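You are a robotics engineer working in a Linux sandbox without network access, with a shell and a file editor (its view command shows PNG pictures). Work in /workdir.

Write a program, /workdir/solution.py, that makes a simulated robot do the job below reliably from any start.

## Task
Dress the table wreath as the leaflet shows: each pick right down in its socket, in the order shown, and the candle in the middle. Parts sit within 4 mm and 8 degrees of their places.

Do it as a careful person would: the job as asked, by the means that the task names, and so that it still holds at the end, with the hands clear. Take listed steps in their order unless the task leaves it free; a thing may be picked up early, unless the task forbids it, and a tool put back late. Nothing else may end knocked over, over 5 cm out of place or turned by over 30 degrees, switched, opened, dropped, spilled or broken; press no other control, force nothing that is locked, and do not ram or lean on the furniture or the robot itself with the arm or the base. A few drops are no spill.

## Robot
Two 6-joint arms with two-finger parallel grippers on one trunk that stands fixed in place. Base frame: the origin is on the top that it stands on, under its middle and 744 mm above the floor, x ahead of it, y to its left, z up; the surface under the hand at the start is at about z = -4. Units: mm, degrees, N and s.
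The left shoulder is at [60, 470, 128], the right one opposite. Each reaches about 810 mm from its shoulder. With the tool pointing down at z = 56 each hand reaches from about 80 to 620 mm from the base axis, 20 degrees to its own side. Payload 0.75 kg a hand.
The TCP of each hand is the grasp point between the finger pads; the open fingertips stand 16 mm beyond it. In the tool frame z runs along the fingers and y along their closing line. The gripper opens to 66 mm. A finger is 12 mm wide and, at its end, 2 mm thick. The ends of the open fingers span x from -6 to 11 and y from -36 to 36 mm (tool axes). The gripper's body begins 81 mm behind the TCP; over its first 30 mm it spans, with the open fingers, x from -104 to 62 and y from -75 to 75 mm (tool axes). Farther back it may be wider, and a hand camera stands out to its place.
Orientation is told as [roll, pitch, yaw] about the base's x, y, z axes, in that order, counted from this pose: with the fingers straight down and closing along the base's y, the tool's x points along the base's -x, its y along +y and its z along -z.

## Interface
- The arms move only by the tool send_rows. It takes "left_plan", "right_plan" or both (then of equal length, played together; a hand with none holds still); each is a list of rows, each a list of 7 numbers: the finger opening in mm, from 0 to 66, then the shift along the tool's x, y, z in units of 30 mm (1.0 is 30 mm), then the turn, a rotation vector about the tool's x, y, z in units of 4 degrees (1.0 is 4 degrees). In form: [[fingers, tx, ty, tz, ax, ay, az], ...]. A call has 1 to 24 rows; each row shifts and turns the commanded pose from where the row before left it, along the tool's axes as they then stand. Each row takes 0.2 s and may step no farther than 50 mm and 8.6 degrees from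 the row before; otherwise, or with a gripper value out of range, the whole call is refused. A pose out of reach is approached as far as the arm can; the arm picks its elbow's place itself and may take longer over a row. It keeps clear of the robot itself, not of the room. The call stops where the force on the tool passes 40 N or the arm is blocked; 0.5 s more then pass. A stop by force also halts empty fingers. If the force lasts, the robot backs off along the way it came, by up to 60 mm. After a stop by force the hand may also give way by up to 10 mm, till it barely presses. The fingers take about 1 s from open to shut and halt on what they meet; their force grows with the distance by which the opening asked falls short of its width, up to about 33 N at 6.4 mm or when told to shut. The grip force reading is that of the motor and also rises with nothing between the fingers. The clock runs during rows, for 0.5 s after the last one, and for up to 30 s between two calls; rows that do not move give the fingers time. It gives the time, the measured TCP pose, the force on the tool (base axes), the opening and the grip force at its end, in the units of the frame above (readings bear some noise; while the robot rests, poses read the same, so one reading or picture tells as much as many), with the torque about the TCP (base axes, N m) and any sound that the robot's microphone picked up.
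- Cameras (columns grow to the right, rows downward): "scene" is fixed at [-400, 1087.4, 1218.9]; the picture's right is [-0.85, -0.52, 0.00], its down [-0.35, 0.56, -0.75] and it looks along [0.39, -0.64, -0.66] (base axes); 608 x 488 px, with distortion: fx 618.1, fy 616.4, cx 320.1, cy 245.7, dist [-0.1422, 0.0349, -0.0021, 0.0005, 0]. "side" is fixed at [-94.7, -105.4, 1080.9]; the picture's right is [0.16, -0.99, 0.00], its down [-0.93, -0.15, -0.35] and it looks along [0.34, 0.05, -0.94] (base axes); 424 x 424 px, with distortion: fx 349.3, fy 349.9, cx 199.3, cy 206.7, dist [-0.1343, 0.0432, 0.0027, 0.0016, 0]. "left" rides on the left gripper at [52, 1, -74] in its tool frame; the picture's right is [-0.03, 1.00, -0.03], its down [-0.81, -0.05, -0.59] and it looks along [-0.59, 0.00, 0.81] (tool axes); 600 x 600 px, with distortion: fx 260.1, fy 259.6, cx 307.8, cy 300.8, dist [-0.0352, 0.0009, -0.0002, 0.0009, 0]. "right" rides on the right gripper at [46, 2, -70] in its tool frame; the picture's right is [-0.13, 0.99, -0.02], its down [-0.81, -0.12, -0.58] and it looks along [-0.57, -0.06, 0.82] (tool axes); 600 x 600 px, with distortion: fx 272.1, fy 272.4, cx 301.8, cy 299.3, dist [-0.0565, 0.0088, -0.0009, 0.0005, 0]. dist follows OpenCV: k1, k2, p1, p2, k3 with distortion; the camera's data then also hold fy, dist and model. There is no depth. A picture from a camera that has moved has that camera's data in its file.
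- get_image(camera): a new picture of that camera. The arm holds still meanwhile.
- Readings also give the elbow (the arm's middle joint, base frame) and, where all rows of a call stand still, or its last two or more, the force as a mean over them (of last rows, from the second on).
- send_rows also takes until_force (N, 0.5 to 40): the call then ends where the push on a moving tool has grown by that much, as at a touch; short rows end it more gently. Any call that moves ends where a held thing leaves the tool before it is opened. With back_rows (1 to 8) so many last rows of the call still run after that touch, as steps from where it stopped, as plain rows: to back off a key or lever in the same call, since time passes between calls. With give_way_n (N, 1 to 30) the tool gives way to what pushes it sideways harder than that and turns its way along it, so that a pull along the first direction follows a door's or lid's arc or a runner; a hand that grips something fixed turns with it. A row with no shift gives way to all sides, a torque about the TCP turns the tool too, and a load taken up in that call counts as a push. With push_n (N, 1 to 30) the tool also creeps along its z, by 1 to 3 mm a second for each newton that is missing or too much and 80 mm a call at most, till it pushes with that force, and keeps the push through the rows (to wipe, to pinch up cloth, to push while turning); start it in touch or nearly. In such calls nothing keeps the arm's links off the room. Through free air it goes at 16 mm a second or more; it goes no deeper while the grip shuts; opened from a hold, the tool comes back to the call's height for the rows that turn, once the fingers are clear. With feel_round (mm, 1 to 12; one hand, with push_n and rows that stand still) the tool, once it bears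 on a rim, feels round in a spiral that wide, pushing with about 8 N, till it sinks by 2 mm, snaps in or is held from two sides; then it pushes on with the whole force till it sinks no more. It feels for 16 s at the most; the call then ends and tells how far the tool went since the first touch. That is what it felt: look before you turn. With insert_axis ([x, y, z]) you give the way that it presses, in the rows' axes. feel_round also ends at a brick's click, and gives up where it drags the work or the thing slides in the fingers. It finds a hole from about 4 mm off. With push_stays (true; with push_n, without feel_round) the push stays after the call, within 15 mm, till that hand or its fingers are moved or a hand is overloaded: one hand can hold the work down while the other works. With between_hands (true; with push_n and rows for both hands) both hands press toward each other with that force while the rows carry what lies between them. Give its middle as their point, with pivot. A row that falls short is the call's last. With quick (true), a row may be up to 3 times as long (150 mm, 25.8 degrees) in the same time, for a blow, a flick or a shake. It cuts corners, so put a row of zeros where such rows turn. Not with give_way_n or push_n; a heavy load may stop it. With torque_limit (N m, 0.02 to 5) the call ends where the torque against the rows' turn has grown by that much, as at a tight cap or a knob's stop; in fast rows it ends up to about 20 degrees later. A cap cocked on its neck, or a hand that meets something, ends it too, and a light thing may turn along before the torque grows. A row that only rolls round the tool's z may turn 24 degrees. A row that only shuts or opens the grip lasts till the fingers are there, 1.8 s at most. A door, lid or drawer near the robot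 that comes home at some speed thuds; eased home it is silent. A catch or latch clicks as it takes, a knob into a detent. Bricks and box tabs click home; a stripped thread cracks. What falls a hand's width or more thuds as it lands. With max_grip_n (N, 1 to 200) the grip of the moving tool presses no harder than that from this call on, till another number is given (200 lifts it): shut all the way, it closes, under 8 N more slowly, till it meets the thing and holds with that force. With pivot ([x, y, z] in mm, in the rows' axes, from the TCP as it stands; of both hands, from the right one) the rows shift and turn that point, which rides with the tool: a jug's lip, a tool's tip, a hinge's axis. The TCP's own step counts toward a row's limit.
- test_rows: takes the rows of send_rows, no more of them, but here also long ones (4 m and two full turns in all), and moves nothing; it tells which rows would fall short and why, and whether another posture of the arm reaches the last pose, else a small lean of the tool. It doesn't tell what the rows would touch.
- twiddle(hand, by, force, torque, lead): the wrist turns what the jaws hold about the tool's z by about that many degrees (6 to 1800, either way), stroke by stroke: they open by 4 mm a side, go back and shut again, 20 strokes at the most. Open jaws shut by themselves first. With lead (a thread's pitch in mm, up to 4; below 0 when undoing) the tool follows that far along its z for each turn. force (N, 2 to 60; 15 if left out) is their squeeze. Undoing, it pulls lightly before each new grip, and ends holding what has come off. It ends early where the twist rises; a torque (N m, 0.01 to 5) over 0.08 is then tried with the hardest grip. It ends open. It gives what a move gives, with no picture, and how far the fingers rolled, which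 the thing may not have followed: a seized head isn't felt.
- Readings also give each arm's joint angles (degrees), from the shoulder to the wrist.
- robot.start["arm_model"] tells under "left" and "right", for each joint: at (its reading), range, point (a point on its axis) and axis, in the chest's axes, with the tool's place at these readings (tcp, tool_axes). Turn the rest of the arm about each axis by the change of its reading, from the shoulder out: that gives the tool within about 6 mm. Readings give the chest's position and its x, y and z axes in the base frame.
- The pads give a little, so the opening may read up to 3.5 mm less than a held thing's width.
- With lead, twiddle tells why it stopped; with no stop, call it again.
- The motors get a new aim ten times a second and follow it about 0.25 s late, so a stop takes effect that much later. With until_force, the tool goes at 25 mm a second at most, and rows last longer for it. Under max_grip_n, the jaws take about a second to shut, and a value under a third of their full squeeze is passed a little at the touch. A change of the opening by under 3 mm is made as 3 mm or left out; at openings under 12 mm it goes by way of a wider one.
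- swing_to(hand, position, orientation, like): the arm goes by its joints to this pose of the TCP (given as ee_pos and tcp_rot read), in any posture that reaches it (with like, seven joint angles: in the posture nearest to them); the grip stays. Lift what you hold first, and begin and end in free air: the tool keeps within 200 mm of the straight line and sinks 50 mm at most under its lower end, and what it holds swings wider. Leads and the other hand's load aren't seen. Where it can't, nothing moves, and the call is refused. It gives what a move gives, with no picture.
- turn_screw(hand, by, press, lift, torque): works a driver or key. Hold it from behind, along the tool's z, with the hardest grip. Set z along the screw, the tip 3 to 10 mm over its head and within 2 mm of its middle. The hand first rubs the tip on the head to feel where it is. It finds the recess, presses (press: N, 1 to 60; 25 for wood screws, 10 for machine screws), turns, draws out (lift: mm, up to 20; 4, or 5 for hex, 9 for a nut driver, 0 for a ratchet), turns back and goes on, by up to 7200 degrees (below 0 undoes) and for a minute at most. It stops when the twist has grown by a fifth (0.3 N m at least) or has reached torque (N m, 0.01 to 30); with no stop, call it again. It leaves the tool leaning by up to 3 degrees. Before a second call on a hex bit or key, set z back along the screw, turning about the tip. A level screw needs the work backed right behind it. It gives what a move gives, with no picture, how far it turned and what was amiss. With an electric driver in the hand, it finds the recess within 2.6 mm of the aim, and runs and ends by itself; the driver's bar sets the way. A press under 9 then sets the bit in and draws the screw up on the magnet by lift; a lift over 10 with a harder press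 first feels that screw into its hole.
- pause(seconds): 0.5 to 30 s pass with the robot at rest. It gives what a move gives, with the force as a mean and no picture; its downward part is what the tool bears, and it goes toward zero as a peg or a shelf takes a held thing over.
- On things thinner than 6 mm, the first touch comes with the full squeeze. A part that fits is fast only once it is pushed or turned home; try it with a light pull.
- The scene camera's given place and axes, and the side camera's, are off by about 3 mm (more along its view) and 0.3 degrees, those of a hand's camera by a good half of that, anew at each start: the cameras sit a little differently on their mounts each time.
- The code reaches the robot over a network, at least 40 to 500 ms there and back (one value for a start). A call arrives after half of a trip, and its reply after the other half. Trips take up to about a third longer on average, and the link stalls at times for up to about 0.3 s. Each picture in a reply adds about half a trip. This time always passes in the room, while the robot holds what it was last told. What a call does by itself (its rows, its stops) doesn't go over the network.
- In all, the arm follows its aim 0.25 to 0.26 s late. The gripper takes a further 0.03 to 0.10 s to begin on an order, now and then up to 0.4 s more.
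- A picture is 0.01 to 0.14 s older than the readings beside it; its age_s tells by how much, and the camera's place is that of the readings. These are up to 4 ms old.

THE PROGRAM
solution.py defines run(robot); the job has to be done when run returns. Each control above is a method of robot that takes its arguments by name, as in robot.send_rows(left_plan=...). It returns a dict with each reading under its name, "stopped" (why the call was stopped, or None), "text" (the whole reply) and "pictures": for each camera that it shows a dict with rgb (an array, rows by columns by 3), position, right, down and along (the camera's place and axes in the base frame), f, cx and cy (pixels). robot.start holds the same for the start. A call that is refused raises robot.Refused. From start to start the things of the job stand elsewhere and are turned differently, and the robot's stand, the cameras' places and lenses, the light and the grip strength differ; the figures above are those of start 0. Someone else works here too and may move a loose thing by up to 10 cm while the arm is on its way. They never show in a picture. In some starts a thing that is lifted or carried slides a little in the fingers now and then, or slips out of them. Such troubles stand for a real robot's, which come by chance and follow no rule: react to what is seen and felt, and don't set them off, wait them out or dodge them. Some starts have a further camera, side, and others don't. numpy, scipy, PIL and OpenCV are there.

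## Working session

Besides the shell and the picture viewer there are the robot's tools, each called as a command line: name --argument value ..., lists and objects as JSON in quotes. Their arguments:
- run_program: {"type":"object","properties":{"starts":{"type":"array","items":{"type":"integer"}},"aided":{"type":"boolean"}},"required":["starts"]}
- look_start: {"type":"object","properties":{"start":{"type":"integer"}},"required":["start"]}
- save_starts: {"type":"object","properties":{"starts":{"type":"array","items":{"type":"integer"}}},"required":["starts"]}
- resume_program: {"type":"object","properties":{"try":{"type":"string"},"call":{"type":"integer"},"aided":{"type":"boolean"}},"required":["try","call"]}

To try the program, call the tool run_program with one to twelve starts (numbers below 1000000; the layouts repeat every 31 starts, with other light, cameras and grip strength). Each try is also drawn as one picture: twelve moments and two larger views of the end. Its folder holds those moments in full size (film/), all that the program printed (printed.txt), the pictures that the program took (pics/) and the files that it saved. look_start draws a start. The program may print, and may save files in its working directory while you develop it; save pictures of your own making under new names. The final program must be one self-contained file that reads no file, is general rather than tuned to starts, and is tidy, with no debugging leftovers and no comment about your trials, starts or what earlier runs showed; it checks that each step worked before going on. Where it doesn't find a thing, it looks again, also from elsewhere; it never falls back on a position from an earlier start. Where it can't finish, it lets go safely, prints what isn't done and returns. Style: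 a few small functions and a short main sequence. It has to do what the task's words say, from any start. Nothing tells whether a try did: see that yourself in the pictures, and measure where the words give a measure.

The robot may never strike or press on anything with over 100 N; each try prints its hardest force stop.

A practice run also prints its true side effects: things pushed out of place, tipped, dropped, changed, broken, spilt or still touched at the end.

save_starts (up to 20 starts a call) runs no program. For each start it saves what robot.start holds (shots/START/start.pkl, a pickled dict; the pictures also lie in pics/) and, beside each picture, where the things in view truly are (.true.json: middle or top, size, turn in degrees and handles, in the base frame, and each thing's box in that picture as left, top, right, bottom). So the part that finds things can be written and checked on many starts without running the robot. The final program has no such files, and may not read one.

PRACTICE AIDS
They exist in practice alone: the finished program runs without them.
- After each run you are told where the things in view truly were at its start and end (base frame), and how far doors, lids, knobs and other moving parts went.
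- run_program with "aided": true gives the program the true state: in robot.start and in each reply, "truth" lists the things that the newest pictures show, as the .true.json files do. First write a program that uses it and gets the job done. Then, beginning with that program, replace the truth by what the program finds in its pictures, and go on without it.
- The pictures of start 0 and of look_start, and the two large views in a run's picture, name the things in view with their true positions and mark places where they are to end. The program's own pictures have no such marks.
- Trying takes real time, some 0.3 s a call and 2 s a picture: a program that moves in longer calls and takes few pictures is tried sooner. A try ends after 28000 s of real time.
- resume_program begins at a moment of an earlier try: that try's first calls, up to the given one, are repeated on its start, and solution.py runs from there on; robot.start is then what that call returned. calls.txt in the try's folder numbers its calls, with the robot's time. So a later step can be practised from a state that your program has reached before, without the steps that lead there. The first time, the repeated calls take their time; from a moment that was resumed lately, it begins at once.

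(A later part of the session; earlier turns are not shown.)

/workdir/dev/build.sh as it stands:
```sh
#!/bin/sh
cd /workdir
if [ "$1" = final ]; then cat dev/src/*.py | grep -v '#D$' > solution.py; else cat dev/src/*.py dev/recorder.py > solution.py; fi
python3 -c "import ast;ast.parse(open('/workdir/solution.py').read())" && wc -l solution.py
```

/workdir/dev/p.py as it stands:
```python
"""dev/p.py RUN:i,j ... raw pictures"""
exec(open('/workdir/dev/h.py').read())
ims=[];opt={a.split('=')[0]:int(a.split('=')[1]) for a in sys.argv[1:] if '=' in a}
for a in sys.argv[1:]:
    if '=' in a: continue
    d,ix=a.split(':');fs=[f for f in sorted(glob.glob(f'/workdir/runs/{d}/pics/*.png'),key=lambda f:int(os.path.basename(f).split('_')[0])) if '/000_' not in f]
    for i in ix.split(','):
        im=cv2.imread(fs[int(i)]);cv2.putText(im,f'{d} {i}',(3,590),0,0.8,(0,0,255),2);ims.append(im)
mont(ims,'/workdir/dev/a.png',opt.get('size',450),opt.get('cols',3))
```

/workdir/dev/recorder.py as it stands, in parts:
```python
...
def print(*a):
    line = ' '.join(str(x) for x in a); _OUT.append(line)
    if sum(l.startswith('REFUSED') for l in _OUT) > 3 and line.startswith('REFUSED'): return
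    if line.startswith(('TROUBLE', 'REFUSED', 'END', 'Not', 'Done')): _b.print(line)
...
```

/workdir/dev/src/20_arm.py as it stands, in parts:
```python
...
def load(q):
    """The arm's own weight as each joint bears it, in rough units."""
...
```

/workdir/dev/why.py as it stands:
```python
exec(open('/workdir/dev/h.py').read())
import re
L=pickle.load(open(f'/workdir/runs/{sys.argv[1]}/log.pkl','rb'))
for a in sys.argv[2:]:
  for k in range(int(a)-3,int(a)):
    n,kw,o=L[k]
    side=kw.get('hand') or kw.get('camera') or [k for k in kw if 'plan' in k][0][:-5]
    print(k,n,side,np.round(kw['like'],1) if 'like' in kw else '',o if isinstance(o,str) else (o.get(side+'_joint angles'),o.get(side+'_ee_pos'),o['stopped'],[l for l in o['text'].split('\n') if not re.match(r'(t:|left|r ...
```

```bash
cd /workdir; python3 - <<'E'
import pickle
for d,ks in (('021_start168',range(787,796)),):
    L=pickle.load(open(f'/workdir/runs/{d}/log.pkl','rb'))
    for k in ks:
        o=L[k][2];print(k,L[k][0],sum(l[0]=='get_image' for l in L[:k]),o.get('t'),o.get('right_opening'),o.get('right_finger_force'),o.get('right_ee_pos'),o.get('right_tcp_rot'),o.get('right_contact_force'),len(L[k][1].get('right_plan',[])),[l for l in o['text'].split('\n') if 'sound' in l or 'thud' in l])
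L=pickle.load(open(f'/workdir/runs/018_start3/log.pkl','rb'));print(sum(l[0]=='get_image' for l in L[:911]))
E
for f in runs/0{18,19,20,21}_*/out.txt; do grep -v step $f | grep -A4 "^MOVE heather" | awk -v f=$f '/^MOVE/{if(s)print s; s=substr(f,6,12)" "$3" "$5" lean "$7} /close/{match($0,/\] \[[^]]*\]/); s=s" ax"substr($0,RSTART+2,RLENGTH-2)} /gripped/{s=s" w "substr($2,1,4)} /held/{s=s substr($0,11,22)} /^TROUBLE/{s=s" "substr($0,1,30)} END{print s}'; done | grep -vE "1\. ?\] w" | head -70
```

```text
787 swing_to 143 1305.4 62.4 0.0 [459.1, -210.2, 11.9] [-0.1, 28.6, 155.4] [-5.0, -6.3, 2.2] 0 []
788 get_image 143 None None None None None None 0 []
789 swing_to 144 1307.2 62.4 0.1 [462.1, -210.9, 10.9] [-0.3, 28.6, 155.1] [-5.6, -6.1, 2.4] 0 []
790 send_rows 144 1309.8 32.4 12.7 [464.5, -209.6, 12.3] [-0.8, 28.8, 155.0] [-3.0, -1.1, 2.6] 3 []
791 send_rows 144 1312.5 32.4 11.8 [463.2, -209.0, 58.7] [-0.3, 28.3, 155.6] [-1.2, -1.5, -4.9] 9 []
792 send_rows 144 1315.7 0.0 17.1 [412.4, -218.7, 81.9] [-17.0, 27.5, 116.9] [-1.8, -2.1, -1.4] 16 []
793 send_rows 144 1317.4 11.9 0.0 [413.0, -218.7, 82.3] [-17.4, 27.5, 116.6] [0.9, 1.0, 0.4] 3 []
794 send_rows 144 1319.7 11.9 0.2 [396.6, -212.2, 102.0] [-16.8, 27.8, 116.9] [-0.3, -0.8, -4.9] 7 []
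795 send_rows 144 1324.7 11.9 0.1 [261.7, -469.9, 285.3] [-0.3, -9.6, 0.2] [4.8, 0.2, 2.6] 20 []
188
018_start12/ left None lean 60 ax[-0.6 -0.8  0.2] w 37.3
018_start12/ left 3 lean 46 ax[0.4 0.9 0.2] w 33.9 [ 0.1 -0.1 -1. ] [56.
018_start12/ left 3 lean 54 ax[-1.  -0.   0.3] w 33.6 [-0.6 -0.2  1.1] [66.
018_start12/ left 3 lean 54 ax[ 0.1 -1.   0.2] w 34.4 [ 0.6 -0.1  4.8] [64.
018_start12/ left 3 lean 62 ax[-1.  -0.   0.2] w 33.6 [ 0.8 -0.  -1.7] [72.
018_start12/ right 3 lean 39 ax[0.3 0.9 0.2] w 33.9 [0.9 0.5 0.2] [50.8  
018_start3/o left None lean 105 ax[ 0.7 -0.7 -0.2] w 34.15 stopped in row 9 (le TROUBLE 915 stopped in row 9 (
018_start32/ left 3 lean 46 ax[-0.9 -0.4  0.2] w 33.9 [1.1 0.8 1.7] [52.8  
018_start38/ right None lean 75 ax[ 0.1 -0.9 -0.4] w 35.6
018_start38/ right 3 lean 46 ax[1.  0.2 0.2] w 34.7 [1.1 0.4 1.2] [54.1  

019_start15/ left 7 lean 62 ax[ 0.  -1.   0.2] w 33.7 [-0.8  0.2  2.6] [69.
019_start15/ right 3 lean 39 ax[-0.5 -0.9  0.2] w 35.1 [-0.7  0.3  5. ] [48.
019_start27/ right 11 lean 39 ax[-0.8 -0.4  0.4]
019_start27/ right None lean 66 ax[-0.8 -0.4  0.4] w 34.9
019_start27/ right 11 lean 33 ax[ 0.5 -0.9  0.2]
019_start27/ right 11 lean 46 ax[ 0.5 -0.9  0.2] w 34.3 [ 1.  -0.2  1.8] [56.
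019_start27/ left None lean 106 ax[ 0.2 -1.   0.2] w 36.3
019_start27/ left 3 lean 39 ax[ 1.  -0.1  0.2] w 34.0 [ 1.7 -0.4 -2.2] [50.
019_start34/ left None lean 98 ax[ 0.7 -0.7 -0.1] w 34.7
019_start34/ left 11 lean 33 ax[0.1 1.  0.2] w 33.7 [ 1.5  0.1 -0.9] [40.
019_start4/o left 7 lean 39 ax[-0.   1.   0.3] w 33.5 [-1.4  0.4 -0.2] [47.
019_start4/o right 3 lean 39 ax[-0.2 -0.9  0.3] w 33.8 [-0.3 -0.4 -0.2] [49.
019_start43/ left None lean 67 ax[-0.6 -0.8  0.3] w 37.3
019_start43/ left 3 lean 46 ax[ 1.  -0.   0.2] w 33.6 [ 0.8  0.2 -1.6] [58.
019_start43/ left 3 lean 62 ax[-0.9  0.3  0.2] w 14.2 TROUBLE 1100 the heather was m
019_start43/ left None lean 70 ax[-0.9  0.3  0.2] w 36.9
019_start43/ left 3 lean 54 ax[0.5 0.8 0.2] w 34.0
019_start43/ right 3 lean 62 ax[1.  0.2 0.2] w 34.1 [-2.6 -1.7 -1.3] [ 66
019_start43/ right 3 lean 46 ax[ 0.6 -0.8  0.2] w 34.7 [2.3 0.6 4.4] [55.9  
019_start8/o right 3 lean 33 ax[-0.6 -0.6  0.5] w 34.2 [-0.3  0.5 -0.6] [39.
019_start8/o right 3 lean 54 ax[-0.3 -0.9  0.2] w 34.6 [0.9 0.5 4.5] [63.1  
019_start8/o right 11 lean 33 ax[-0.9  0.4  0.2] w 34.7 [0.5 0.5 4.9] [42.4  
019_start8/o left None lean 103 ax[ 0.7 -0.7  0.2] w 38.0
019_start8/o left 3 lean 33 ax[-0.4 -0.9  0.3] w 34.2 [ 0.4 -0.3  1. ] [43.

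020_start101 right 7 lean 27 ax[-0.6 -0.6  0.5] w 34.1 [-0.5  0.6 -0.4] [34.
020_start101 left None lean 103 ax[ 0.7 -0.7  0.2] w 37.15 stopped in row 12 (l TROUBLE 635 stopped in row 12 
020_start101 left 11 lean 46 ax[-0.8 -0.6  0.2] w 35.0 [ 0.3 -0.1  3.3] [56.
020_start105 left None lean 60 ax[-0.6 -0.8  0.3] w 37.8
020_start105 left 3 lean 46 ax[ 0.1 -1.   0.2] w 34.1 [-0.1 -0.1  0.9] [57.
020_start120 right 11 lean 39 ax[-0.8 -0.4  0.4]
020_start120 right None lean 67 ax[-0.8 -0.4  0.4] w 34.6
020_start120 right 11 lean 39 ax[ 0.3 -0.9  0.2] w 34.8 [2.9 0.6 0.6] [49.7 -
020_start120 left None lean 96 ax[ 0.2 -0.9  0.2] w 36.7
020_start120 left 3 lean 46 ax[-0.2 -0.9  0.2] w 33.8 [ 1.3 -0.5  0.6] [55.
020_start133 right 3 lean 33 ax[ 0.3 -0.9  0.2] w 36.0 [ 0.2 -0.3  4.9] [36.
020_start142 left None lean 89 ax[1.  0.  0.2]
020_start142 left None lean 83 ax[1.  0.  0.2] w 37.7
020_start142 left 3 lean 33 ax[-0.9  0.3  0.2] w 34.3 [ 1.9  0.6 -0.7] [45.
021_start168 right 11 lean 46 ax[-0.9  0.3  0.2] w 34.23 stopped in row 6 (ri TROUBLE 793 stopped in row 6 (
021_start168 left 11 lean 39 ax[-0.1  1.   0.2] w 33.9
021_start168 right None lean 92 ax[ 0.6 -0.8  0.2] w 24.8
021_start168 right 7 lean 33 ax[ 0.1 -1.   0.2]
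021_start168 right 7 lean 39 ax[ 0.1 -1.   0.2] w 33.9 [1.8 0.5 4.1] [45.7  
021_start172 left None lean 76 ax[-0.3 -0.9  0.2] w 34.5
021_start172 left 11 lean 33 ax[-0.2 -0.   1. ] TROUBLE 800 the heather is not
021_start172 left 11 lean 62 ax[-0.1  1.   0.3] w 33.6
```

```bash
cd /workdir; sed -n 788,793p runs/021_start168/calls.txt; python3 - <<'E'
import pickle
L=pickle.load(open('/workdir/runs/021_start168/log.pkl','rb'))
rows=L[792][1]['right_plan']
open('/workdir/solution.py','w').write(f'''
ROWS={rows!r}
def run(robot):
    def show(tag,o):
        p=robot.get_image(camera="right")
        print(tag,o["t"],o["right_opening"],o["right_finger_force"],o["right_ee_pos"],o["stopped"],[(t["centre"],t["tilt"]) for t in p["truth"] if "heather" in t["name"] and t["centre"][1]<-100])
    show(0,robot.start)
    for k in range(0,10,2): show(k+2,robot.send_rows(right_plan=ROWS[k:k+2],max_grip_n=14))
''')
E
```

```text
788 1305.8 s get_image
789 1307.2 s swing_to
790 1309.8 s send_rows
791 1312.5 s send_rows
792 1315.7 s send_rows
793 1317.4 s send_rows
```

resume_program --try "021_start168" --call 791 --aided true

```text
start 168: the program ran to its end; ended at 1319 s after 11 calls; force stops 0; side effects: none; picture: runs/022_start168/film.png
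truly, at the start (base frame, mm): straw wreath middle [271.0, 48.0, 17.0], turned -105.0 degrees; pumpkin pick middle [364.0, -369.0, 24.0], turned -66.0 degrees; pine cone pick middle [157.0, -215.0, 8.0], turned -37.0 degrees; gourd pick middle [308.0, -224.0, 30.0], turned 47.0 degrees; heather pick middle [486.0, -199.0, 4.0], turned -110.0 degrees; pumpkin pick middle [378.0, -228.0, 28.0], turned -40.0 degrees; pine cone pick middle [223.0, 356.0, 36.0], turned 113.0 degrees; gourd pick middle [240.0, -146.0, 30.0], turned 135.0 degrees; heather pick middle [376.0, 349.0, 4.0], turned -172.0 degrees; pumpkin pick middle [242.0, 282.0, 28.0], turned 128.0 degrees; pine cone pick middle [332.0, 444.0, 8.0], turned -108.0 degrees; gourd pick middle [173.0, 265.0, 30.0], turned -160.0 degrees; heather pick middle [313.0, -150.0, 42.0], turned -6.0 degrees; pillar candle middle [63.0, 291.0, 31.0], turned 31.0 degrees; leaflet middle [568.0, 121.0, 133.0], turned -80.0 degrees; pick holder middle [232.0, 319.0, 6.0], turned -76.0 degrees
truly, at the end (base frame, mm): straw wreath middle [271.0, 48.0, 17.0], turned -105.0 degrees; pumpkin pick middle [197.0, 122.0, 43.0], turned 57.0 degrees; pine cone pick middle [298.0, -52.0, 51.0], turned 78.0 degrees; gourd pick middle [345.0, -24.0, 45.0], turned 53.0 degrees; heather pick middle [497.0, -216.0, 5.0], turned -120.0 degrees; pumpkin pick middle [244.0, -53.0, 43.0], turned -20.0 degrees; pine cone pick middle [344.0, 121.0, 51.0], turned -118.0 degrees; gourd pick middle [170.0, 21.0, 45.0], turned -112.0 degrees; heather pick middle [376.0, 349.0, 4.0], turned -172.0 degrees; pumpkin pick middle [371.0, 76.0, 43.0], turned -2.0 degrees; pine cone pick middle [170.0, 75.0, 51.0], turned -48.0 degrees; gourd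 pick middle [297.0, 148.0, 45.0], turned 1.0 degrees; heather pick middle [372.0, 23.0, 57.0], turned 38.0 degrees; pillar candle middle [270.0, 49.0, 50.0], turned -118.0 degrees; pick holder middle [309.0, -188.0, 6.0], turned -92.0 degrees; pick holder middle [232.0, 320.0, 6.0], turned -76.0 degrees
0 1312.5 32.4 12.7 [463.1, -208.9, 58.7] None [([487.0, -200.0, 54.0], 79)]
2 1313.8 33.5 0.5 [446.4, -208.7, 70.6] None [([471.0, -203.0, 27.0], 82)]
4 1315.2 0.0 17.0 [443.7, -209.4, 71.6] stopped in row 1 (right hand): the held thing left the tool; the commanded pose is now the measured one [([497.0, -216.0, 5.0], 78)]
6 1316.5 0.0 17.4 [429.3, -218.1, 70.4] None [([497.0, -216.0, 5.0], 78)]
8 1317.8 0.0 16.3 [413.6, -227.9, 80.6] None [([497.0, -216.0, 5.0], 78)]
10 1319.1 0.0 16.7 [398.8, -239.9, 90.4] None [([497.0, -216.0, 5.0], 78)]
```

```bash
cd /workdir; dev/build.sh
```

```text
1255 solution.py
```

run_program --starts '[192,196,197,200,202,205,210]'

```text
start 192: the program ran to its end; ended at 1290 s after 942 calls; force stops 0; side effects: none; picture: runs/023_start192/film.png
truly, at the start (base frame, mm): straw wreath middle [250.0, -81.0, 22.0], turned -75.0 degrees; pumpkin pick middle [84.0, 285.0, 30.0], turned 42.0 degrees; pine cone pick middle [400.0, -351.0, 43.0], turned 95.0 degrees; gourd pick middle [246.0, 243.0, 36.0], turned -73.0 degrees; heather pick middle [388.0, -268.0, 50.0], turned 40.0 degrees; pumpkin pick middle [325.0, 251.0, 34.0], turned -176.0 degrees; pine cone pick middle [256.0, 160.0, 43.0], turned -106.0 degrees; gourd pick middle [58.0, -258.0, 32.0], turned -2.0 degrees; heather pick middle [331.0, 168.0, 50.0], turned -164.0 degrees; pumpkin pick middle [246.0, -378.0, 34.0], turned 153.0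 degrees; pine cone pick middle [323.0, -364.0, 43.0], turned -5.0 degrees; gourd pick middle [67.0, 193.0, 32.0], turned 95.0 degrees; heather pick middle [311.0, -284.0, 50.0], turned 0.0 degrees; pillar candle middle [166.0, -377.0, 38.0], turned -136.0 degrees; pick holder middle [316.0, -323.0, 10.0], turned -80.0 degrees; leaflet middle [536.0, 7.0, 125.0], turned -78.0 degrees
truly, at the end (base frame, mm): straw wreath middle [250.0, -81.0, 22.0], turned -75.0 degrees; pumpkin pick middle [139.0, -52.0, 51.0], turned -133.0 degrees; pine cone pick middle [332.0, -163.0, 60.0], turned 34.0 degrees; gourd pick middle [168.0, -163.0, 53.0], turned -9.0 degrees; heather pick middle [220.0, -193.0, 66.0], turned 159.0 degrees; pumpkin pick middle [332.0, 0.0, 51.0], turned -98.0 degrees; pine cone pick middle [280.0, 30.0, 60.0], turned -137.0 degrees; gourd pick middle [361.0, -111.0, 53.0], turned 39.0 degrees; heather pick middle [170.0, 0.0, 66.0], turned 19.0 degrees; pumpkin pick middle [279.0, -193.0, 51.0], turned -128.0 degrees; pine cone pick middle [139.0, -111.0, 60.0], turned 54.0 degrees; gourd pick middle [220.0, 30.0, 53.0], turned 126.0 degrees; heather pick middle [363.0, -53.0, 66.0], turned 110.0 degrees; pillar candle middle [249.0, -82.0, 59.0], turned 31.0 degrees; pick holder middle [315.0, -323.0, 10.0], turned -80.0 degrees; pick holder middle [251.0, 201.0, 10.0], turned -84.0 degrees
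TROUBLE 242 a move was refused (it found no way there; nothing moved)
TROUBLE 416 the gourd is not where it was
Done: the wreath is dressed.

start 196: the program ran to its end; ended at 1033 s after 812 calls; force stops 0; side effects: none; picture: runs/023_start196/film.png
truly, at the start (base frame, mm): straw wreath middle [247.0, 49.0, 18.0], turned -89.0 degrees; pumpkin pick middle [174.0, -174.0, 29.0], turned -78.0 degrees; pine cone pick middle [19.0, -306.0, 10.0], turned 62.0 degrees; gourd pick middle [318.0, 238.0, 30.0], turned -87.0 degrees; heather pick middle [379.0, -256.0, 6.0], turned 157.0 degrees; pumpkin pick middle [301.0, -267.0, 29.0], turned -127.0 degrees; pine cone pick middle [232.0, -257.0, 37.0], turned -175.0 degrees; gourd pick middle [340.0, 308.0, 30.0], turned 119.0 degrees; heather pick middle [382.0, 215.0, 42.0], turned 172.0 degrees; pumpkin pick middle [406.0, 287.0, 29.0], turned -159.0 degrees; pine cone pick middle [274.0, 329.0, 37.0], turned -148.0 degrees; gourd pick middle [266.0, -443.0, 27.0], turned -94.0 degrees; heather pick middle [243.0, -181.0, 42.0], turned -4.0 degrees; pillar candle middle [103.0, 258.0, 32.0], turned -125.0 degrees; pick holder middle [237.0, -220.0, 7.0], turned -98.0 degrees; leaflet middle [569.0, -29.0, 121.0], turned -95.0 degrees
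truly, at the end (base frame, mm): straw wreath middle [247.0, 49.0, 18.0], turned -89.0 degrees; pumpkin pick middle [249.0, -53.0, 44.0], turned -66.0 degrees; pine cone pick middle [146.0, 46.0, 52.0], turned -176.0 degrees; gourd pick middle [244.0, 151.0, 45.0], turned -79.0 degrees; heather pick middle [198.0, -42.0, 57.0], turned -112.0 degrees; pumpkin pick middle [157.0, 98.0, 44.0], turned -144.0 degrees; pine cone pick middle [298.0, -38.0, 52.0], turned 61.0 degrees; gourd pick middle [336.0, 0.0, 45.0], turned 158.0 degrees; heather pick middle [193.0, 135.0, 57.0], turned 141.0 degrees; pumpkin pick middle [334.0, 101.0, 44.0], turned -39.0 degrees; pine cone pick middle [295.0, 139.0, 52.0], turned -55.0 degrees; gourd pick middle [160.0, -3.0, 45.0], turned 134.0 degrees; heather pick middle [347.0, 50.0, 57.0], turned -41.0 degrees; pillar candle middle [247.0, 50.0, 50.0], turned 77.0 degrees; pick holder middle [328.0, 273.0, 7.0], turned -108.0 degrees; pick holder middle [237.0, -220.0, 7.0], turned -98.0 degrees
Done: the wreath is dressed.

start 197: the program ran to its end; ended at 1243 s after 913 calls; force stops 0; side effects: none; picture: runs/023_start197/film.png
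truly, at the start (base frame, mm): straw wreath middle [357.0, -28.0, 23.0], turned -79.0 degrees; pumpkin pick middle [79.0, -127.0, 31.0], turned 100.0 degrees; pine cone pick middle [93.0, -247.0, 14.0], turned 94.0 degrees; gourd pick middle [319.0, 199.0, 36.0], turned -93.0 degrees; heather pick middle [406.0, -250.0, 49.0], turned 23.0 degrees; pumpkin pick middle [324.0, -318.0, 35.0], turned 88.0 degrees; pine cone pick middle [398.0, -327.0, 43.0], turned -34.0 degrees; gourd pick middle [272.0, -453.0, 32.0], turned -20.0 degrees; heather pick middle [451.0, 179.0, 10.0], turned -33.0 degrees; pumpkin pick middle [323.0, 277.0, 35.0], turned -115.0 degrees; pine cone pick middle [535.0, 247.0, 14.0], turned 49.0 degrees; gourd pick middle [98.0, 91.0, 32.0], turned 159.0 degrees; heather pick middle [333.0, -237.0, 49.0], turned -17.0 degrees; pillar candle middle [322.0, 383.0, 38.0], turned 10.0 degrees; pick holder middle [321.0, 238.0, 12.0], turned -93.0 degrees; pick holder middle [329.0, -279.0, 12.0], turned -97.0 degrees
truly, at the end (base frame, mm): straw wreath middle [357.0, -28.0, 23.0], turned -79.0 degrees; pumpkin pick middle [254.0, 7.0, 50.0], turned 124.0 degrees; pine cone pick middle [252.0, -50.0, 59.0], turned -159.0 degrees; gourd pick middle [336.0, 78.0, 52.0], turned -81.0 degrees; heather pick middle [284.0, 53.0, 65.0], turned -75.0 degrees; pumpkin pick middle [379.0, -134.0, 50.0], turned 94.0 degrees; pine cone pick middle [428.0, -109.0, 59.0], turned -128.0 degrees; gourd pick middle [460.0, -62.0, 52.0], turned 163.0 degrees; heather pick middle [462.0, -7.0, 65.0], turned 12.0 degrees; pumpkin pick middle [438.0, 44.0, 50.0], turned 98.0 degrees; pine cone pick middle [392.0, 75.0, 59.0], turned 69.0 degrees; gourd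 pick middle [276.0, -99.0, 52.0], turned 141.0 degrees; heather pick middle [321.0, -131.0, 65.0], turned 2.0 degrees; pillar candle middle [357.0, -27.0, 57.0], turned 12.0 degrees; pick holder middle [329.0, -279.0, 12.0], turned -97.0 degrees; pick holder middle [321.0, 239.0, 12.0], turned -92.0 degrees
Done: the wreath is dressed.

start 200: the program ran to its end; ended at 1267 s after 924 calls; force stops 0; side effects: none; picture: runs/023_start200/film.png
truly, at the start (base frame, mm): straw wreath middle [326.0, 1.0, 20.0], turned -81.0 degrees; pumpkin pick middle [264.0, 374.0, 29.0], turned -1.0 degrees; pine cone pick middle [142.0, -257.0, 12.0], turned -164.0 degrees; gourd pick middle [266.0, -294.0, 34.0], turned -116.0 degrees; heather pick middle [400.0, -220.0, 7.0], turned 4.0 degrees; pumpkin pick middle [353.0, 208.0, 33.0], turned -155.0 degrees; pine cone pick middle [367.0, 289.0, 41.0], turned 75.0 degrees; gourd pick middle [104.0, -66.0, 30.0], turned 101.0 degrees; heather pick middle [491.0, 215.0, 7.0], turned 3.0 degrees; pumpkin pick middle [364.0, -403.0, 29.0], turned -70.0 degrees; pine cone pick middle [443.0, 275.0, 41.0], turned 28.0 degrees; gourd pick middle [118.0, 173.0, 30.0], turned -73.0 degrees; heather pick middle [281.0, -216.0, 48.0], turned -19.0 degrees; pillar candle middle [222.0, -382.0, 36.0], turned -156.0 degrees; leaflet middle [599.0, -32.0, 118.0], turned -98.0 degrees; pick holder middle [360.0, 248.0, 9.0], turned -100.0 degrees
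truly, at the end (base frame, mm): straw wreath middle [326.0, 1.0, 20.0], turned -81.0 degrees; pumpkin pick middle [413.0, 72.0, 49.0], turned 34.0 degrees; pine cone pick middle [397.0, -86.0, 58.0], turned 95.0 degrees; gourd pick middle [431.0, -38.0, 51.0], turned -47.0 degrees; heather pick middle [256.0, 88.0, 64.0], turned 103.0 degrees; pumpkin pick middle [220.0, 40.0, 49.0], turned 60.0 degrees; pine cone pick middle [365.0, 107.0, 58.0], turned 21.0 degrees; gourd pick middle [307.0, 113.0, 51.0], turned -110.0 degrees; heather pick middle [438.0, 19.0, 64.0], turned 68.0 degrees; pumpkin pick middle [344.0, -110.0, 49.0], turned -170.0 degrees; pine cone pick middle [214.0, -18.0, 58.0], turned -124.0 degrees; gourd pick middle [239.0, -71.0, 51.0], turned 54.0 degrees; heather pick middle [286.0, -106.0, 64.0], turned 13.0 degrees; pillar candle middle [326.0, 0.0, 56.0], turned 153.0 degrees; pick holder middle [273.0, -254.0, 9.0], turned -99.0 degrees; pick holder middle [359.0, 249.0, 9.0], turned -100.0 degrees
TROUBLE 346 the gourd is not where it was
Done: the wreath is dressed.

start 202: the program ran to its end; ended at 1396 s after 1005 calls; force stops 0; side effects: none; picture: runs/023_start202/film.png
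truly, at the start (base frame, mm): straw wreath middle [354.0, 3.0, 20.0], turned -91.0 degrees; pumpkin pick middle [280.0, -399.0, 28.0], turned 158.0 degrees; pine cone pick middle [99.0, -101.0, 12.0], turned -41.0 degrees; gourd pick middle [266.0, -273.0, 33.0], turned -138.0 degrees; heather pick middle [470.0, -254.0, 8.0], turned 85.0 degrees; pumpkin pick middle [358.0, 301.0, 32.0], turned 111.0 degrees; pine cone pick middle [367.0, 227.0, 40.0], turned -89.0 degrees; gourd pick middle [427.0, 310.0, 33.0], turned -4.0 degrees; heather pick middle [497.0, 209.0, 8.0], turned 169.0 degrees; pumpkin pick middle [411.0, -371.0, 28.0], turned 178.0 degrees; pine cone pick middle [213.0, -185.0, 40.0], turned 179.0 degrees; gourd pick middle [297.0, 219.0, 33.0], turned 175.0 degrees; heather pick middle [280.0, -198.0, 45.0], turned -22.0 degrees; pillar candle middle [304.0, 370.0, 34.0], turned 38.0 degrees; pick holder middle [274.0, -237.0, 10.0], turned -102.0 degrees; pick holder middle [362.0, 264.0, 10.0], turned -83.0 degrees
truly, at the end (base frame, mm): straw wreath middle [354.0, 3.0, 20.0], turned -91.0 degrees; pumpkin pick middle [265.0, 56.0, 46.0], turned -95.0 degrees; pine cone pick middle [252.0, 6.0, 55.0], turned -175.0 degrees; gourd pick middle [442.0, -50.0, 48.0], turned 152.0 degrees; heather pick middle [458.0, 1.0, 60.0], turned -178.0 degrees; pumpkin pick middle [444.0, 53.0, 46.0], turned 177.0 degrees; pine cone pick middle [406.0, 91.0, 55.0], turned -145.0 degrees; gourd pick middle [264.0, -46.0, 48.0], turned -120.0 degrees; heather pick middle [305.0, 92.0, 60.0], turned 103.0 degrees; pumpkin pick middle [352.0, -100.0, 46.0], turned 91.0 degrees; pine cone pick middle [403.0, -87.0, 55.0], turned 168.0 degrees; gourd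 pick middle [355.0, 106.0, 48.0], turned -170.0 degrees; heather pick middle [301.0, -84.0, 60.0], turned -33.0 degrees; pillar candle middle [353.0, 3.0, 53.0], turned -37.0 degrees; pick holder middle [274.0, -237.0, 10.0], turned -102.0 degrees; pick holder middle [362.0, 265.0, 10.0], turned -83.0 degrees
TROUBLE 142 the pumpkin is not where it was
Done: the wreath is dressed.

start 205: the program ran to its end; ended at 1637 s after 1188 calls; force stops 0; side effects: none; picture: runs/023_start205/film.png
truly, at the start (base frame, mm): straw wreath middle [301.0, -8.0, 24.0], turned -64.0 degrees; pumpkin pick middle [305.0, -410.0, 32.0], turned 168.0 degrees; pine cone pick middle [133.0, -253.0, 16.0], turned -98.0 degrees; gourd pick middle [420.0, -316.0, 38.0], turned 70.0 degrees; heather pick middle [548.0, -205.0, 11.0], turned -116.0 degrees; pumpkin pick middle [279.0, 313.0, 36.0], turned -71.0 degrees; pine cone pick middle [287.0, 235.0, 44.0], turned -102.0 degrees; gourd pick middle [327.0, -261.0, 38.0], turned 157.0 degrees; heather pick middle [416.0, 255.0, 11.0], turned -5.0 degrees; pumpkin pick middle [514.0, -356.0, 32.0], turned -71.0 degrees; pine cone pick middle [456.0, 314.0, 16.0], turned -172.0 degrees; gourd pick middle [140.0, 256.0, 34.0], turned 46.0 degrees; heather pick middle [395.0, -238.0, 50.0], turned 6.0 degrees; pillar candle middle [42.0, 333.0, 39.0], turned 35.0 degrees; pick holder middle [409.0, -278.0, 13.0], turned -74.0 degrees; pick holder middle [283.0, 274.0, 13.0], turned -84.0 degrees
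truly, at the end (base frame, mm): straw wreath middle [301.0, -8.0, 24.0], turned -64.0 degrees; pumpkin pick middle [349.0, -106.0, 52.0], turned -105.0 degrees; pine cone pick middle [205.0, -56.0, 60.0], turned -166.0 degrees; gourd pick middle [241.0, -97.0, 53.0], turned 113.0 degrees; heather pick middle [292.0, -115.0, 66.0], turned -87.0 degrees; pumpkin pick middle [362.0, 81.0, 52.0], turned 40.0 degrees; pine cone pick middle [309.0, 100.0, 60.0], turned 12.0 degrees; gourd pick middle [410.0, -16.0, 53.0], turned -93.0 degrees; heather pick middle [400.0, 38.0, 66.0], turned 8.0 degrees; pumpkin pick middle [193.0, 1.0, 52.0], turned 100.0 degrees; pine cone pick middle [391.0, -69.0, 60.0], turned -24.0 degrees; gourd pick middle [254.0, 89.0, 53.0], turned 71.0 degrees; heather pick middle [212.0, 52.0, 66.0], turned 170.0 degrees; pillar candle middle [301.0, -8.0, 59.0], turned -119.0 degrees; pick holder middle [281.0, 283.0, 13.0], turned -80.0 degrees; pick holder middle [408.0, -278.0, 13.0], turned -74.0 degrees
TROUBLE 246 a move was refused (it found no way there; nothing moved)
TROUBLE 829 there is no way to take a heather to its place
TROUBLE 903 there is no way to take a heather to its place
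TROUBLE 973 there is no way to take a heather to its place
Done: the wreath is dressed.

start 210: the program ran to its end; ended at 2353 s after 1655 calls; force stops 0; side effects: none; picture: runs/023_start210/film.png
truly, at the start (base frame, mm): straw wreath middle [312.0, 113.0, 22.0], turned -64.0 degrees; pumpkin pick middle [52.0, 330.0, 30.0], turned -145.0 degrees; pine cone pick middle [147.0, -278.0, 13.0], turned 132.0 degrees; gourd pick middle [426.0, -207.0, 36.0], turned -170.0 degrees; heather pick middle [441.0, -93.0, 49.0], turned 65.0 degrees; pumpkin pick middle [490.0, -163.0, 34.0], turned -32.0 degrees; pine cone pick middle [292.0, 445.0, 43.0], turned 7.0 degrees; gourd pick middle [51.0, 174.0, 32.0], turned -22.0 degrees; heather pick middle [381.0, 373.0, 49.0], turned -161.0 degrees; pumpkin pick middle [304.0, 363.0, 34.0], turned 65.0 degrees; pine cone pick middle [368.0, 457.0, 43.0], turned -128.0 degrees; gourd pick middle [298.0, -345.0, 32.0], turned 135.0 degrees; heather pick middle [378.0, -136.0, 49.0], turned 25.0 degrees; pillar candle middle [231.0, -116.0, 37.0], turned 52.0 degrees; pick holder middle [402.0, -173.0, 10.0], turned -55.0 degrees; pick holder middle [298.0, 404.0, 10.0], turned -81.0 degrees
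truly, at the end (base frame, mm): straw wreath middle [312.0, 113.0, 22.0], turned -64.0 degrees; pumpkin pick middle [376.0, 208.0, 51.0], turned 95.0 degrees; pine cone pick middle [211.0, 62.0, 59.0], turned -156.0 degrees; gourd pick middle [427.0, 105.0, 52.0], turned 163.0 degrees; heather pick middle [217.0, 178.0, 66.0], turned -33.0 degrees; pumpkin pick middle [362.0, 10.0, 51.0], turned -142.0 degrees; pine cone pick middle [321.0, 225.0, 59.0], turned -83.0 degrees; gourd pick middle [262.0, 215.0, 52.0], turned 25.0 degrees; heather pick middle [415.0, 162.0, 66.0], turned -176.0 degrees; pumpkin pick middle [199.0, 120.0, 51.0], turned -118.0 degrees; pine cone pick middle [408.0, 50.0, 59.0], turned -158.0 degrees; gourd pick middle [248.0, 18.0, 52.0], turned -34.0 degrees; heather pick middle [306.0, 0.0, 66.0], turned 43.0 degrees; pillar candle middle [312.0, 113.0, 58.0], turned 98.0 degrees; pick holder middle [295.0, 408.0, 10.0], turned -79.0 degrees; oak stave middle [321.0, -798.0, 41.0], turned -82.0 degrees
TROUBLE 212 a move was refused (it found no way there; nothing moved)
TROUBLE 308 a move was refused (it found no way there; nothing moved)
TROUBLE 402 a move was refused (it found no way there; nothing moved)
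TROUBLE 488 a move was refused (it found no way there; nothing moved)
TROUBLE 575 a move was refused (it found no way there; nothing moved)
TROUBLE 660 a move was refused (it found no way there; nothing moved)
TROUBLE 1346 the heather is not right down in its place
TROUBLE 1433 stopped (left hand): the held thing left the tool; the commanded pose is now the measured one
Done: the wreath is dressed.
```

```bash
cd /workdir; python3 dev/why.py 023_start192 242 | cut -c1-220; python3 dev/why.py 023_start205 246| cut -c1-220; python3 dev/why.py 023_start210 212 308 402 488 575 660| cut -c1-220; grep -v step runs/023_start210/out.txt | grep -B3 "^TROUBLE.*refused" | grep -vE "found|costs" | cut -c1-150; grep -v step runs/023_start210/out.txt | grep -A12 "^TROUBLE 660" | grep -vE "found|costs" | cut -c1-150
```

```text
239 swing_to right [  25.8   -3.4    0.   134.3    7.6   86.  -163.4] ([25.8, -3.2, 0.0, 134.0, 7.2, 86.1, -163.4], [184.9, -382.2, 76.6], None, [])
240 swing_to right [  26.5   -3.2    0.   137.     8.    83.1 -163.2] ([26.5, -3.2, 0.0, 136.7, 7.7, 83.2, -163.3], [175.2, -382.6, 65.7], None, [])
241 swing_to right [  26.8   -3.     0.   138.     8.2   81.9 -163.2] it found no way there; nothing moved
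243 swing_to left [120.3  -0.2   0.  132.9 -15.2  91.6 164.7] ([120.6, 1.1, 0.0, 132.5, -15.1, 91.9, 164.5], [31.2, 319.1, 84.7], None, [])
244 swing_to left [119.6  -0.1   0.  135.6 -15.7  88.7 165. ] ([119.9, 1.2, 0.0, 135.2, -15.6, 88.9, 164.8], [38.7, 325.5, 74.0], None, [])
245 swing_to left [119.3  -0.1   0.  136.7 -15.9  87.6 165.1] it found no way there; nothing moved
209 swing_to left [  62.    -1.8    0.   134.3   14.9   90.1 -164.5] ([62.1, -1.8, 0.0, 134.0, 14.7, 90.3, -164.6], [81.9, 320.9, 85.7], None, [])
210 swing_to left [  63.2   -1.5    0.   137.7   15.7   86.3 -164.7] ([62.9, -1.6, 0.0, 137.4, 15.5, 86.5, -164.7], [72.3, 329.1, 72.1], None, [])
211 swing_to left [  64.    -1.     0.   140.1   16.3   83.3 -165. ] it found no way there; nothing moved
305 swing_to left [117.3   1.9   0.  130.4 -15.5  94.8 162.3] ([117.1, 2.9, 0.0, 130.2, -15.2, 95.0, 162.3], [38.1, 312.9, 91.2], None, [])
306 swing_to left [117.1   0.8   0.  134.2 -15.6  92.2 162.9] ([117.1, 2.5, 0.0, 133.8, -15.4, 92.4, 162.5], [45.8, 325.7, 81.4], None, [])
307 swing_to left [115.9   1.1   0.  137.6 -16.5  88.4 163.1] it found no way there; nothing moved
399 swing_to left [106.5  -6.7   0.  132.2 -10.3  91.2 163.5] ([106.1, -6.8, 0.0, 132.0, -9.9, 91.1, 163.6], [51.1, 314.3, 101.7], None, [])
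400 swing_to left [106.9  -6.6   0.  136.3 -10.1  87.1 164.5] ([106.5, -6.7, 0.0, 136.0, -10.1, 87.3, 164.4], [54.0, 326.8, 85.3], None, [])
401 swing_to left [105.9  -6.2   0.  139.6 -10.7  83.3 164.5] it found no way there; nothing moved
485 swing_to left [  56.3    0.9    0.   133.7   17.9   92.4 -163.5] ([56.4, 2.4, 0.0, 133.3, 17.5, 92.5, -163.1], [87.1, 320.7, 84.0], None, [])
486 swing_to left [  57.6    1.1    0.   137.2   18.9   88.6 -163.8] ([57.4, 2.3, 0.0, 136.8, 18.5, 88.7, -163.7], [75.3, 328.2, 71.2], None, [])
487 swing_to left [  58.6    1.6    0.   139.9   19.7   85.4 -164.2] it found no way there; nothing moved
572 swing_to left [  62.    -1.3    0.   134.2   15.    90.2 -164.5] ([61.8, -1.4, 0.0, 133.9, 14.8, 90.3, -164.3], [82.1, 320.8, 85.2], None, [])
573 swing_to left [  63.    -1.     0.   137.5   15.8   86.5 -164.7] ([62.8, -1.1, 0.0, 137.1, 15.5, 86.7, -164.5], [72.9, 328.4, 71.6], None, [])
574 swing_to left [  63.8   -0.6    0.   140.    16.4   83.5 -165. ] it found no way there; nothing moved
657 swing_to left [ 90.   -6.3   0.  135.   -1.1  86.4 -11.6] ([90.1, -6.5, 0.0, 134.8, -1.3, 86.6, -11.6], [64.1, 323.6, 83.0], None, [])
658 swing_to left [ 89.8  -5.8   0.  138.3  -1.2  82.5 -11.7] ([90.0, -5.8, 0.0, 138.1, -1.4, 82.7, -11.6], [65.0, 333.3, 67.1], None, [])
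659 swing_to left [ 89.7  -5.1   0.  140.7  -1.3  79.5 -11.7] it found no way there; nothing moved
MOVE pumpkin left -> 4 lean 39 cost 31 call 200
    close [ 0.1 -0.9  0.8] [ 0. -0.  1.] 0.77 
--
MOVE pumpkin left -> 4 lean 46 cost 44 call 296
    close [ 1.1  1.2 -0.2] [ 0. -0.  1.] 0.78 
--
MOVE pumpkin left -> 4 lean 33 cost 33 call 390
    close [-0.3  1.1 -0.8] [-0. -0.  1.] 0.8 
--
MOVE pumpkin left -> 4 lean 46 cost 59 call 476
    close [-0.3 -0.6  0.2] [-0.  0.  1.] 0.76 
--
MOVE pumpkin left -> 4 lean 39 cost 67 call 563
    close [ 0.1 -0.7  0.1] [ 0. -0.  1.] 0.79 
--
MOVE pumpkin left -> None lean 30 cost 66 call 650
    close [ 0.9 -0.7 -2.1] [ 0. -0.  1.] 0.75 
MOVE pumpkin left -> None lean 55 cost 70 call 733
    close [-0.3  0.   0.3] [0. 0. 1.] 0.72 
    at [0.4 0.9 0.6] 0.81
    gripped 39.87415696035917
    left [-2.9  1.9 -2.6] [0.7 0.5 0.5] 0.82 
```

```bash
cd /workdir; grep -v step runs/023_start205/out.txt | grep -B8 -A45 "^TROUBLE 829" | grep -vE "found (pu|ca|go|pi)|^Trouble" | cut -c1-200; echo;  grep -B34 -A36 "^TROUBLE 1346" runs/023_start210/out.txt | grep -vE "found (pu|ca|go|pi)|^Trouble" | cut -c1-200
```

```text
    at [ 2.1 -0.6  1.1] 0.69
    gripped 33.75527127640794
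      held [0.8 0.1 0.6] [46.2  1.2 61.2] moved [-0.2  0.5  1.4] 0.63  pic146
      follow [ 3 11] [-0.3  0.4  0. ] -0.06 [0.  1.4]
      held [0.6 0.6 0.4] [47.2  0.5 60.1] moved [ 1.  -0.7 -1.1] 0.49  pic147
      held [0.7 0.4 0.5] [46.6  0.4 60.8] moved [ 0.4 -0.8 -0.4] 0.46  pic148
    left [ 2.   0.6 -0.5] [ 0. -0.  1.] 0.66 
  costs [[999.0]]
TROUBLE 829 there is no way to take a heather to its place
  found heather [([571.0, -224.0, 18.0], 79, 0.6), ([213.0, 52.0, 94.0], 1, 0.63), ([404.0, 36.0, 94.0], 4, 0.7)]
  costs [[999.0]]
TROUBLE 903 there is no way to take a heather to its place
  found heather [([404.0, 36.0, 94.0], 3, 0.68), ([213.0, 51.0, 93.0], 0, 0.65), ([572.0, -223.0, 18.0], 81, 0.6)]
  costs [[999.0]]
TROUBLE 973 there is no way to take a heather to its place
  found heather [([405.0, 36.0, 94.0], 4, 0.72), ([213.0, 52.0, 93.0], 2, 0.65), ([572.0, -224.0, 19.0], 77, 0.6)]
  costs [[999.0]]
MOVE heather right -> None lean 93 cost 91 call 1043
    close [-0.2 -0.2 -0.4] [ 0.8 -0.6  0.3] 0.6 
    at [-1.5 -0.5 -1.8] 0.49
    gripped 36.602101384056795
    left [0.8 4.2 0.7] [ 0.8 -0.5  0.2] 0.69 
  costs [[5.4]]
MOVE heather right -> 11 lean 39 cost 5 call 1072
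      route 19 2.0 11.4
      route 10 1.6 12.1
    close [1.5 1.3 0.5] [ 0.8 -0.5  0.3] 0.71 
    at [0.6 0.5 0.8] 0.72
    gripped 33.75527127640794
      held [-0.   0.4 -0.3] [47.6 -0.2 58.6] moved [ 1.1  0.4 -0.9] 0.69  pic223
      follow [11] [-0.4 -0.1  0. ] 0.0 [0.]
      held [-0.2  0.8 -0.4] [47.7 -0.2 58.2] moved [ 0.1 -0.1 -0.3] 0.57  pic224
      held [ 0.5  0.6 -0. ] [50.1 -0.4 57.2] moved [ 2.5 -0.2 -1.4] 0.45  pic225
    left [-1.8 -0.1 -1.4] [ 0.1 -0.1  1. ] 0.56 
  found heather [([404.0, 35.0, 94.0], 4, 0.68), ([213.0, 52.0, 93.0], 2, 0.65), ([292.0, -117.0, 94.0], 2, 0.66)]

      step [ 0.3 -0.3  0.4] [ 1.3 -2.   3.2]
      step [ 0.  -0.1 -0.5] [ 0.4 -2.5  3.1]
      held [-0.   0.2 -0.8] [42.  -2.9 66.9] moved [ 0.  -0.2 -0.3] 0.53  pic277
    left [-0.9  0.1 -0.7] [0. 0. 1.] 0.69 
  costs [[2.7]]
MOVE heather right -> 7 lean 39 cost 3 call 1301
    close [ 0.6 -0.9  0.5] [-0.  0.  1.] 0.62 
      step [-0.5 -0.   0.5] 
      step [ 0.3  0.  -0.4] 
      step [-0.3  0.  -1. ] 
      step [0.9 0.9 0.6] 
    at [ 0.4  0.1 -0.2] 0.5
      step [-0.1 -0.6 -0.6] 
    gripped 33.1158252721627
      held [-1.9  0.4 -2.1] [42.9  2.  63.9] moved [-4.4  1.2  3.1] 0.66  pic282
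      step [-0.4 -0.6 -1.6] 
      step [ 0.8  0.2 -0. ] 
      step [ 0.6 -0.5 -1.8] 
      follow [7] [-0.1 -2.2  0. ] 0.0 [0.]
      held [-2.3  0.4 -2.5] [45.6  1.9 61.3] moved [ 2.7 -0.1 -2.6] 0.49  pic283
      step [-0.7 -0.2 -0.8] 
      step [ 0.5 -0.3  0.6] 
      step [ 0.3  0.5 -0.5] 
      step [-0.4  0.8  1.3] 
      step [-0.3 -0.   0.4] 
      step [ 0.3 -0.7 -1.1] [1.8 9.2 3. ]
      step [ 0.1 -0.4 -0.5] [2.1 9.6 2.8]
      step [0.5 1.8 1.7] [ 3.9 12.8  6.4]
      step [1.3 1.3 0.6] [0.5 5.1 4.4]
      step [0.5 1.8 2.2] [ 3.9 14.6  7. ]
      step [1.1 1.5 1.2] [1.3 5.8 6. ]
      step [1.6 2.6 3.7] [ 2.6 12.1  7.6]
      held [-1.8  0.4 -2.5] [46.6  2.8 60.9] moved [ 3.6  0.8 -3. ] 0.3  pic284
    left [ 0. -0.  0.] [-0.  0.  1.] 0.06 
TROUBLE 1346 the heather is not right down in its place
  found heather [([315.0, -3.0, 95.0], 5, 0.64), ([423.0, 156.0, 97.0], 2, 0.67), ([355.0, 316.0, 14.0], 79, 0.67)]
  costs [[999.0]]
MOVE heather left -> None lean 98 cost 101 call 1421
    close [ 0.7 -0.3  3.8] [-0.9 -0.3  0.2] 0.69 
      step [ 0.6 -1.   0. ] 
      step [ 0.1 -0.1 -0.6] 
      step [ 0.5 -0.8  1.5] 
TROUBLE 1433 stopped (left hand): the held thing left the tool; the commanded pose is now the measured one
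  found heather [([423.0, 156.0, 95.0], 1, 0.66), ([356.0, 311.0, 19.0], 75, 0.71), ([314.0, -3.0, 95.0], 4, 0.67)]
  costs [[999.0]]
MOVE heather left -> None lean 99 cost 73 call 1507
    close [-1.2 -1.4 -3.2] [-0.9 -0.5  0.2] 0.51 
      step [ 0.8 -0.2 -0.3] 
      step [ 0.3 -0.3  1.4] 
      step [ 0.7 -0.1  1.1] 
      step [ 0.2 -0.3  0.5] 
    at [0.3 0.4 1.8] 0.54
      step [ 0.3 -0.1  0.8] 
    gripped 35.43296756525864
      step [ 0.1  1.  -3.8] 
      step [ 0.7  0.4 -1.8] 
      step [-0.6  0.2 -1.4] 
      step [-0.6 -0.2  0.5] [-5.4 13.6  0.1]
      step [-0.1 -0.7  0.7] [-4.7 12.6  0.2]
    left [ 1.  -1.6 -0.1] [-0.9 -0.3  0.3] 0.66 
  costs [[6.8]]
```

```bash
cd /workdir; python3 dev/p.py 023_start210:283,284,285,308,309 023_start205:216; python3 - <<'E'
import pickle
for d,s,ks in (('023_start210','right',range(1338,1348)),('023_start210','left',range(1427,1436))):
    L=pickle.load(open(f'/workdir/runs/{d}/log.pkl','rb'))
    for k in ks:
        o=L[k][2];print(k,L[k][0],sum(l[0]=='get_image' for l in L[:k]),o.get('t'),*[o.get(s+'_'+x) for x in ('opening','finger_force','ee_pos','tcp_rot','contact_force','joint angles')],[l for l in o['text'].split('\n') if 'sound' in l or 'thud' in l])
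E
```

```text
1338 swing_to 284 1882.7 33.1 12.3 [215.2, 181.3, 112.3] [-0.9, -34.5, 76.3] [0.5, 5.1, 4.4] [77.0, 46.0, 0.0, 47.2, -1.6, 52.4, 1.5] []
1339 swing_to 284 1883.5 32.8 12.1 [214.4, 181.6, 110.4] [-0.9, -34.5, 76.3] [3.9, 14.6, 7.0] [77.1, 46.0, 0.0, 47.5, -1.7, 52.0, 1.6] []
1340 swing_to 284 1884.9 32.0 12.3 [214.4, 181.5, 106.6] [-0.9, -34.6, 76.3] [1.3, 5.8, 6.0] [77.0, 46.0, 0.0, 48.4, -1.7, 51.1, 1.6] []
1341 swing_to 284 1885.7 31.6 11.9 [215.1, 182.1, 105.6] [-0.9, -34.9, 76.3] [2.6, 12.1, 7.6] [77.0, 46.0, 0.0, 48.6, -1.7, 50.6, 1.6] []
1342 get_image 284 None None None None None None None []
1343 send_rows 285 1888.3 53.0 0.1 [215.4, 181.2, 103.1] [-1.1, -34.7, 76.5] [-0.1, -1.5, -0.9] [77.0, 46.0, 0.0, 49.0, -1.9, 50.3, 1.6] ['heard: thud']
1344 send_rows 285 1890.7 53.0 0.1 [207.4, 151.1, 142.9] [-1.2, -34.2, 76.5] [4.3, 14.0, 0.4] [77.1, 36.8, 0.0, 57.8, -2.0, 51.3, 1.7] []
1345 get_image 285 None None None None None None None []
1346 send_rows 286 1894.6 53.0 0.0 [407.6, -210.9, 272.0] [-0.7, -21.7, 36.7] [7.4, 4.7, 3.2] [37.1, 0.3, 0.0, 83.9, -0.9, 74.1, 0.5] []
1347 send_rows 286 1898.0 53.0 0.0 [261.2, -469.2, 288.5] [0.0, -9.8, 0.3] [5.4, 0.8, 3.4] [0.3, -34.9, 0.0, 110.0, 0.0, 95.1, 0.0] []
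1427 get_image 309 None None None None None None None []
1428 swing_to 310 2028.3 44.5 0.1 [365.7, 317.4, 75.9] [29.7, 2.9, 70.6] [-7.3, 3.1, -1.0] [23.8, 22.6, 0.0, 93.7, 4.7, 93.1, 92.6] []
1429 swing_to 310 2029.1 44.5 0.1 [364.7, 319.7, 65.8] [29.4, 3.1, 70.9] [0.1, -0.7, 2.4] [23.4, 22.9, 0.0, 95.2, 4.9, 91.0, 92.2] []
1430 swing_to 310 2030.0 44.5 0.0 [356.7, 322.5, 49.2] [29.4, 3.2, 71.3] [1.6, -0.4, 2.5] [23.4, 23.1, 0.0, 98.6, 5.1, 87.4, 92.2] []
1431 swing_to 310 2030.9 46.0 5.0 [351.3, 323.5, 38.7] [29.1, 3.5, 71.1] [3.6, -1.6, 6.6] [23.5, 23.2, 0.0, 100.8, 5.4, 84.9, 91.7] []
1432 swing_to 310 2031.8 41.7 20.4 [349.3, 321.1, 38.5] [29.1, 4.4, 70.0] [-1.4, -0.9, 7.6] [23.8, 23.1, 0.0, 101.0, 5.7, 84.8, 90.6] []
1433 send_rows 310 2033.8 44.5 0.0 [361.0, 319.2, 63.1] [29.8, 4.4, 70.4] [-1.0, -1.1, -4.2] [23.3, 23.0, 0.0, 96.0, 5.7, 90.7, 91.0] []
1434 send_rows 310 2037.0 44.5 0.0 [261.1, 469.5, 287.3] [0.2, -9.4, 1.0] [4.8, 0.5, 3.4] [0.6, -34.7, 0.0, 110.0, -0.5, 95.3, 1.5] []
1435 swing_to 310 2037.9 44.5 0.0 [259.7, 471.3, 287.1] [0.2, -9.5, 0.4] [4.4, -0.1, 3.3] [-0.1, -35.0, 0.0, 110.3, -0.3, 95.3, 0.2] []
```

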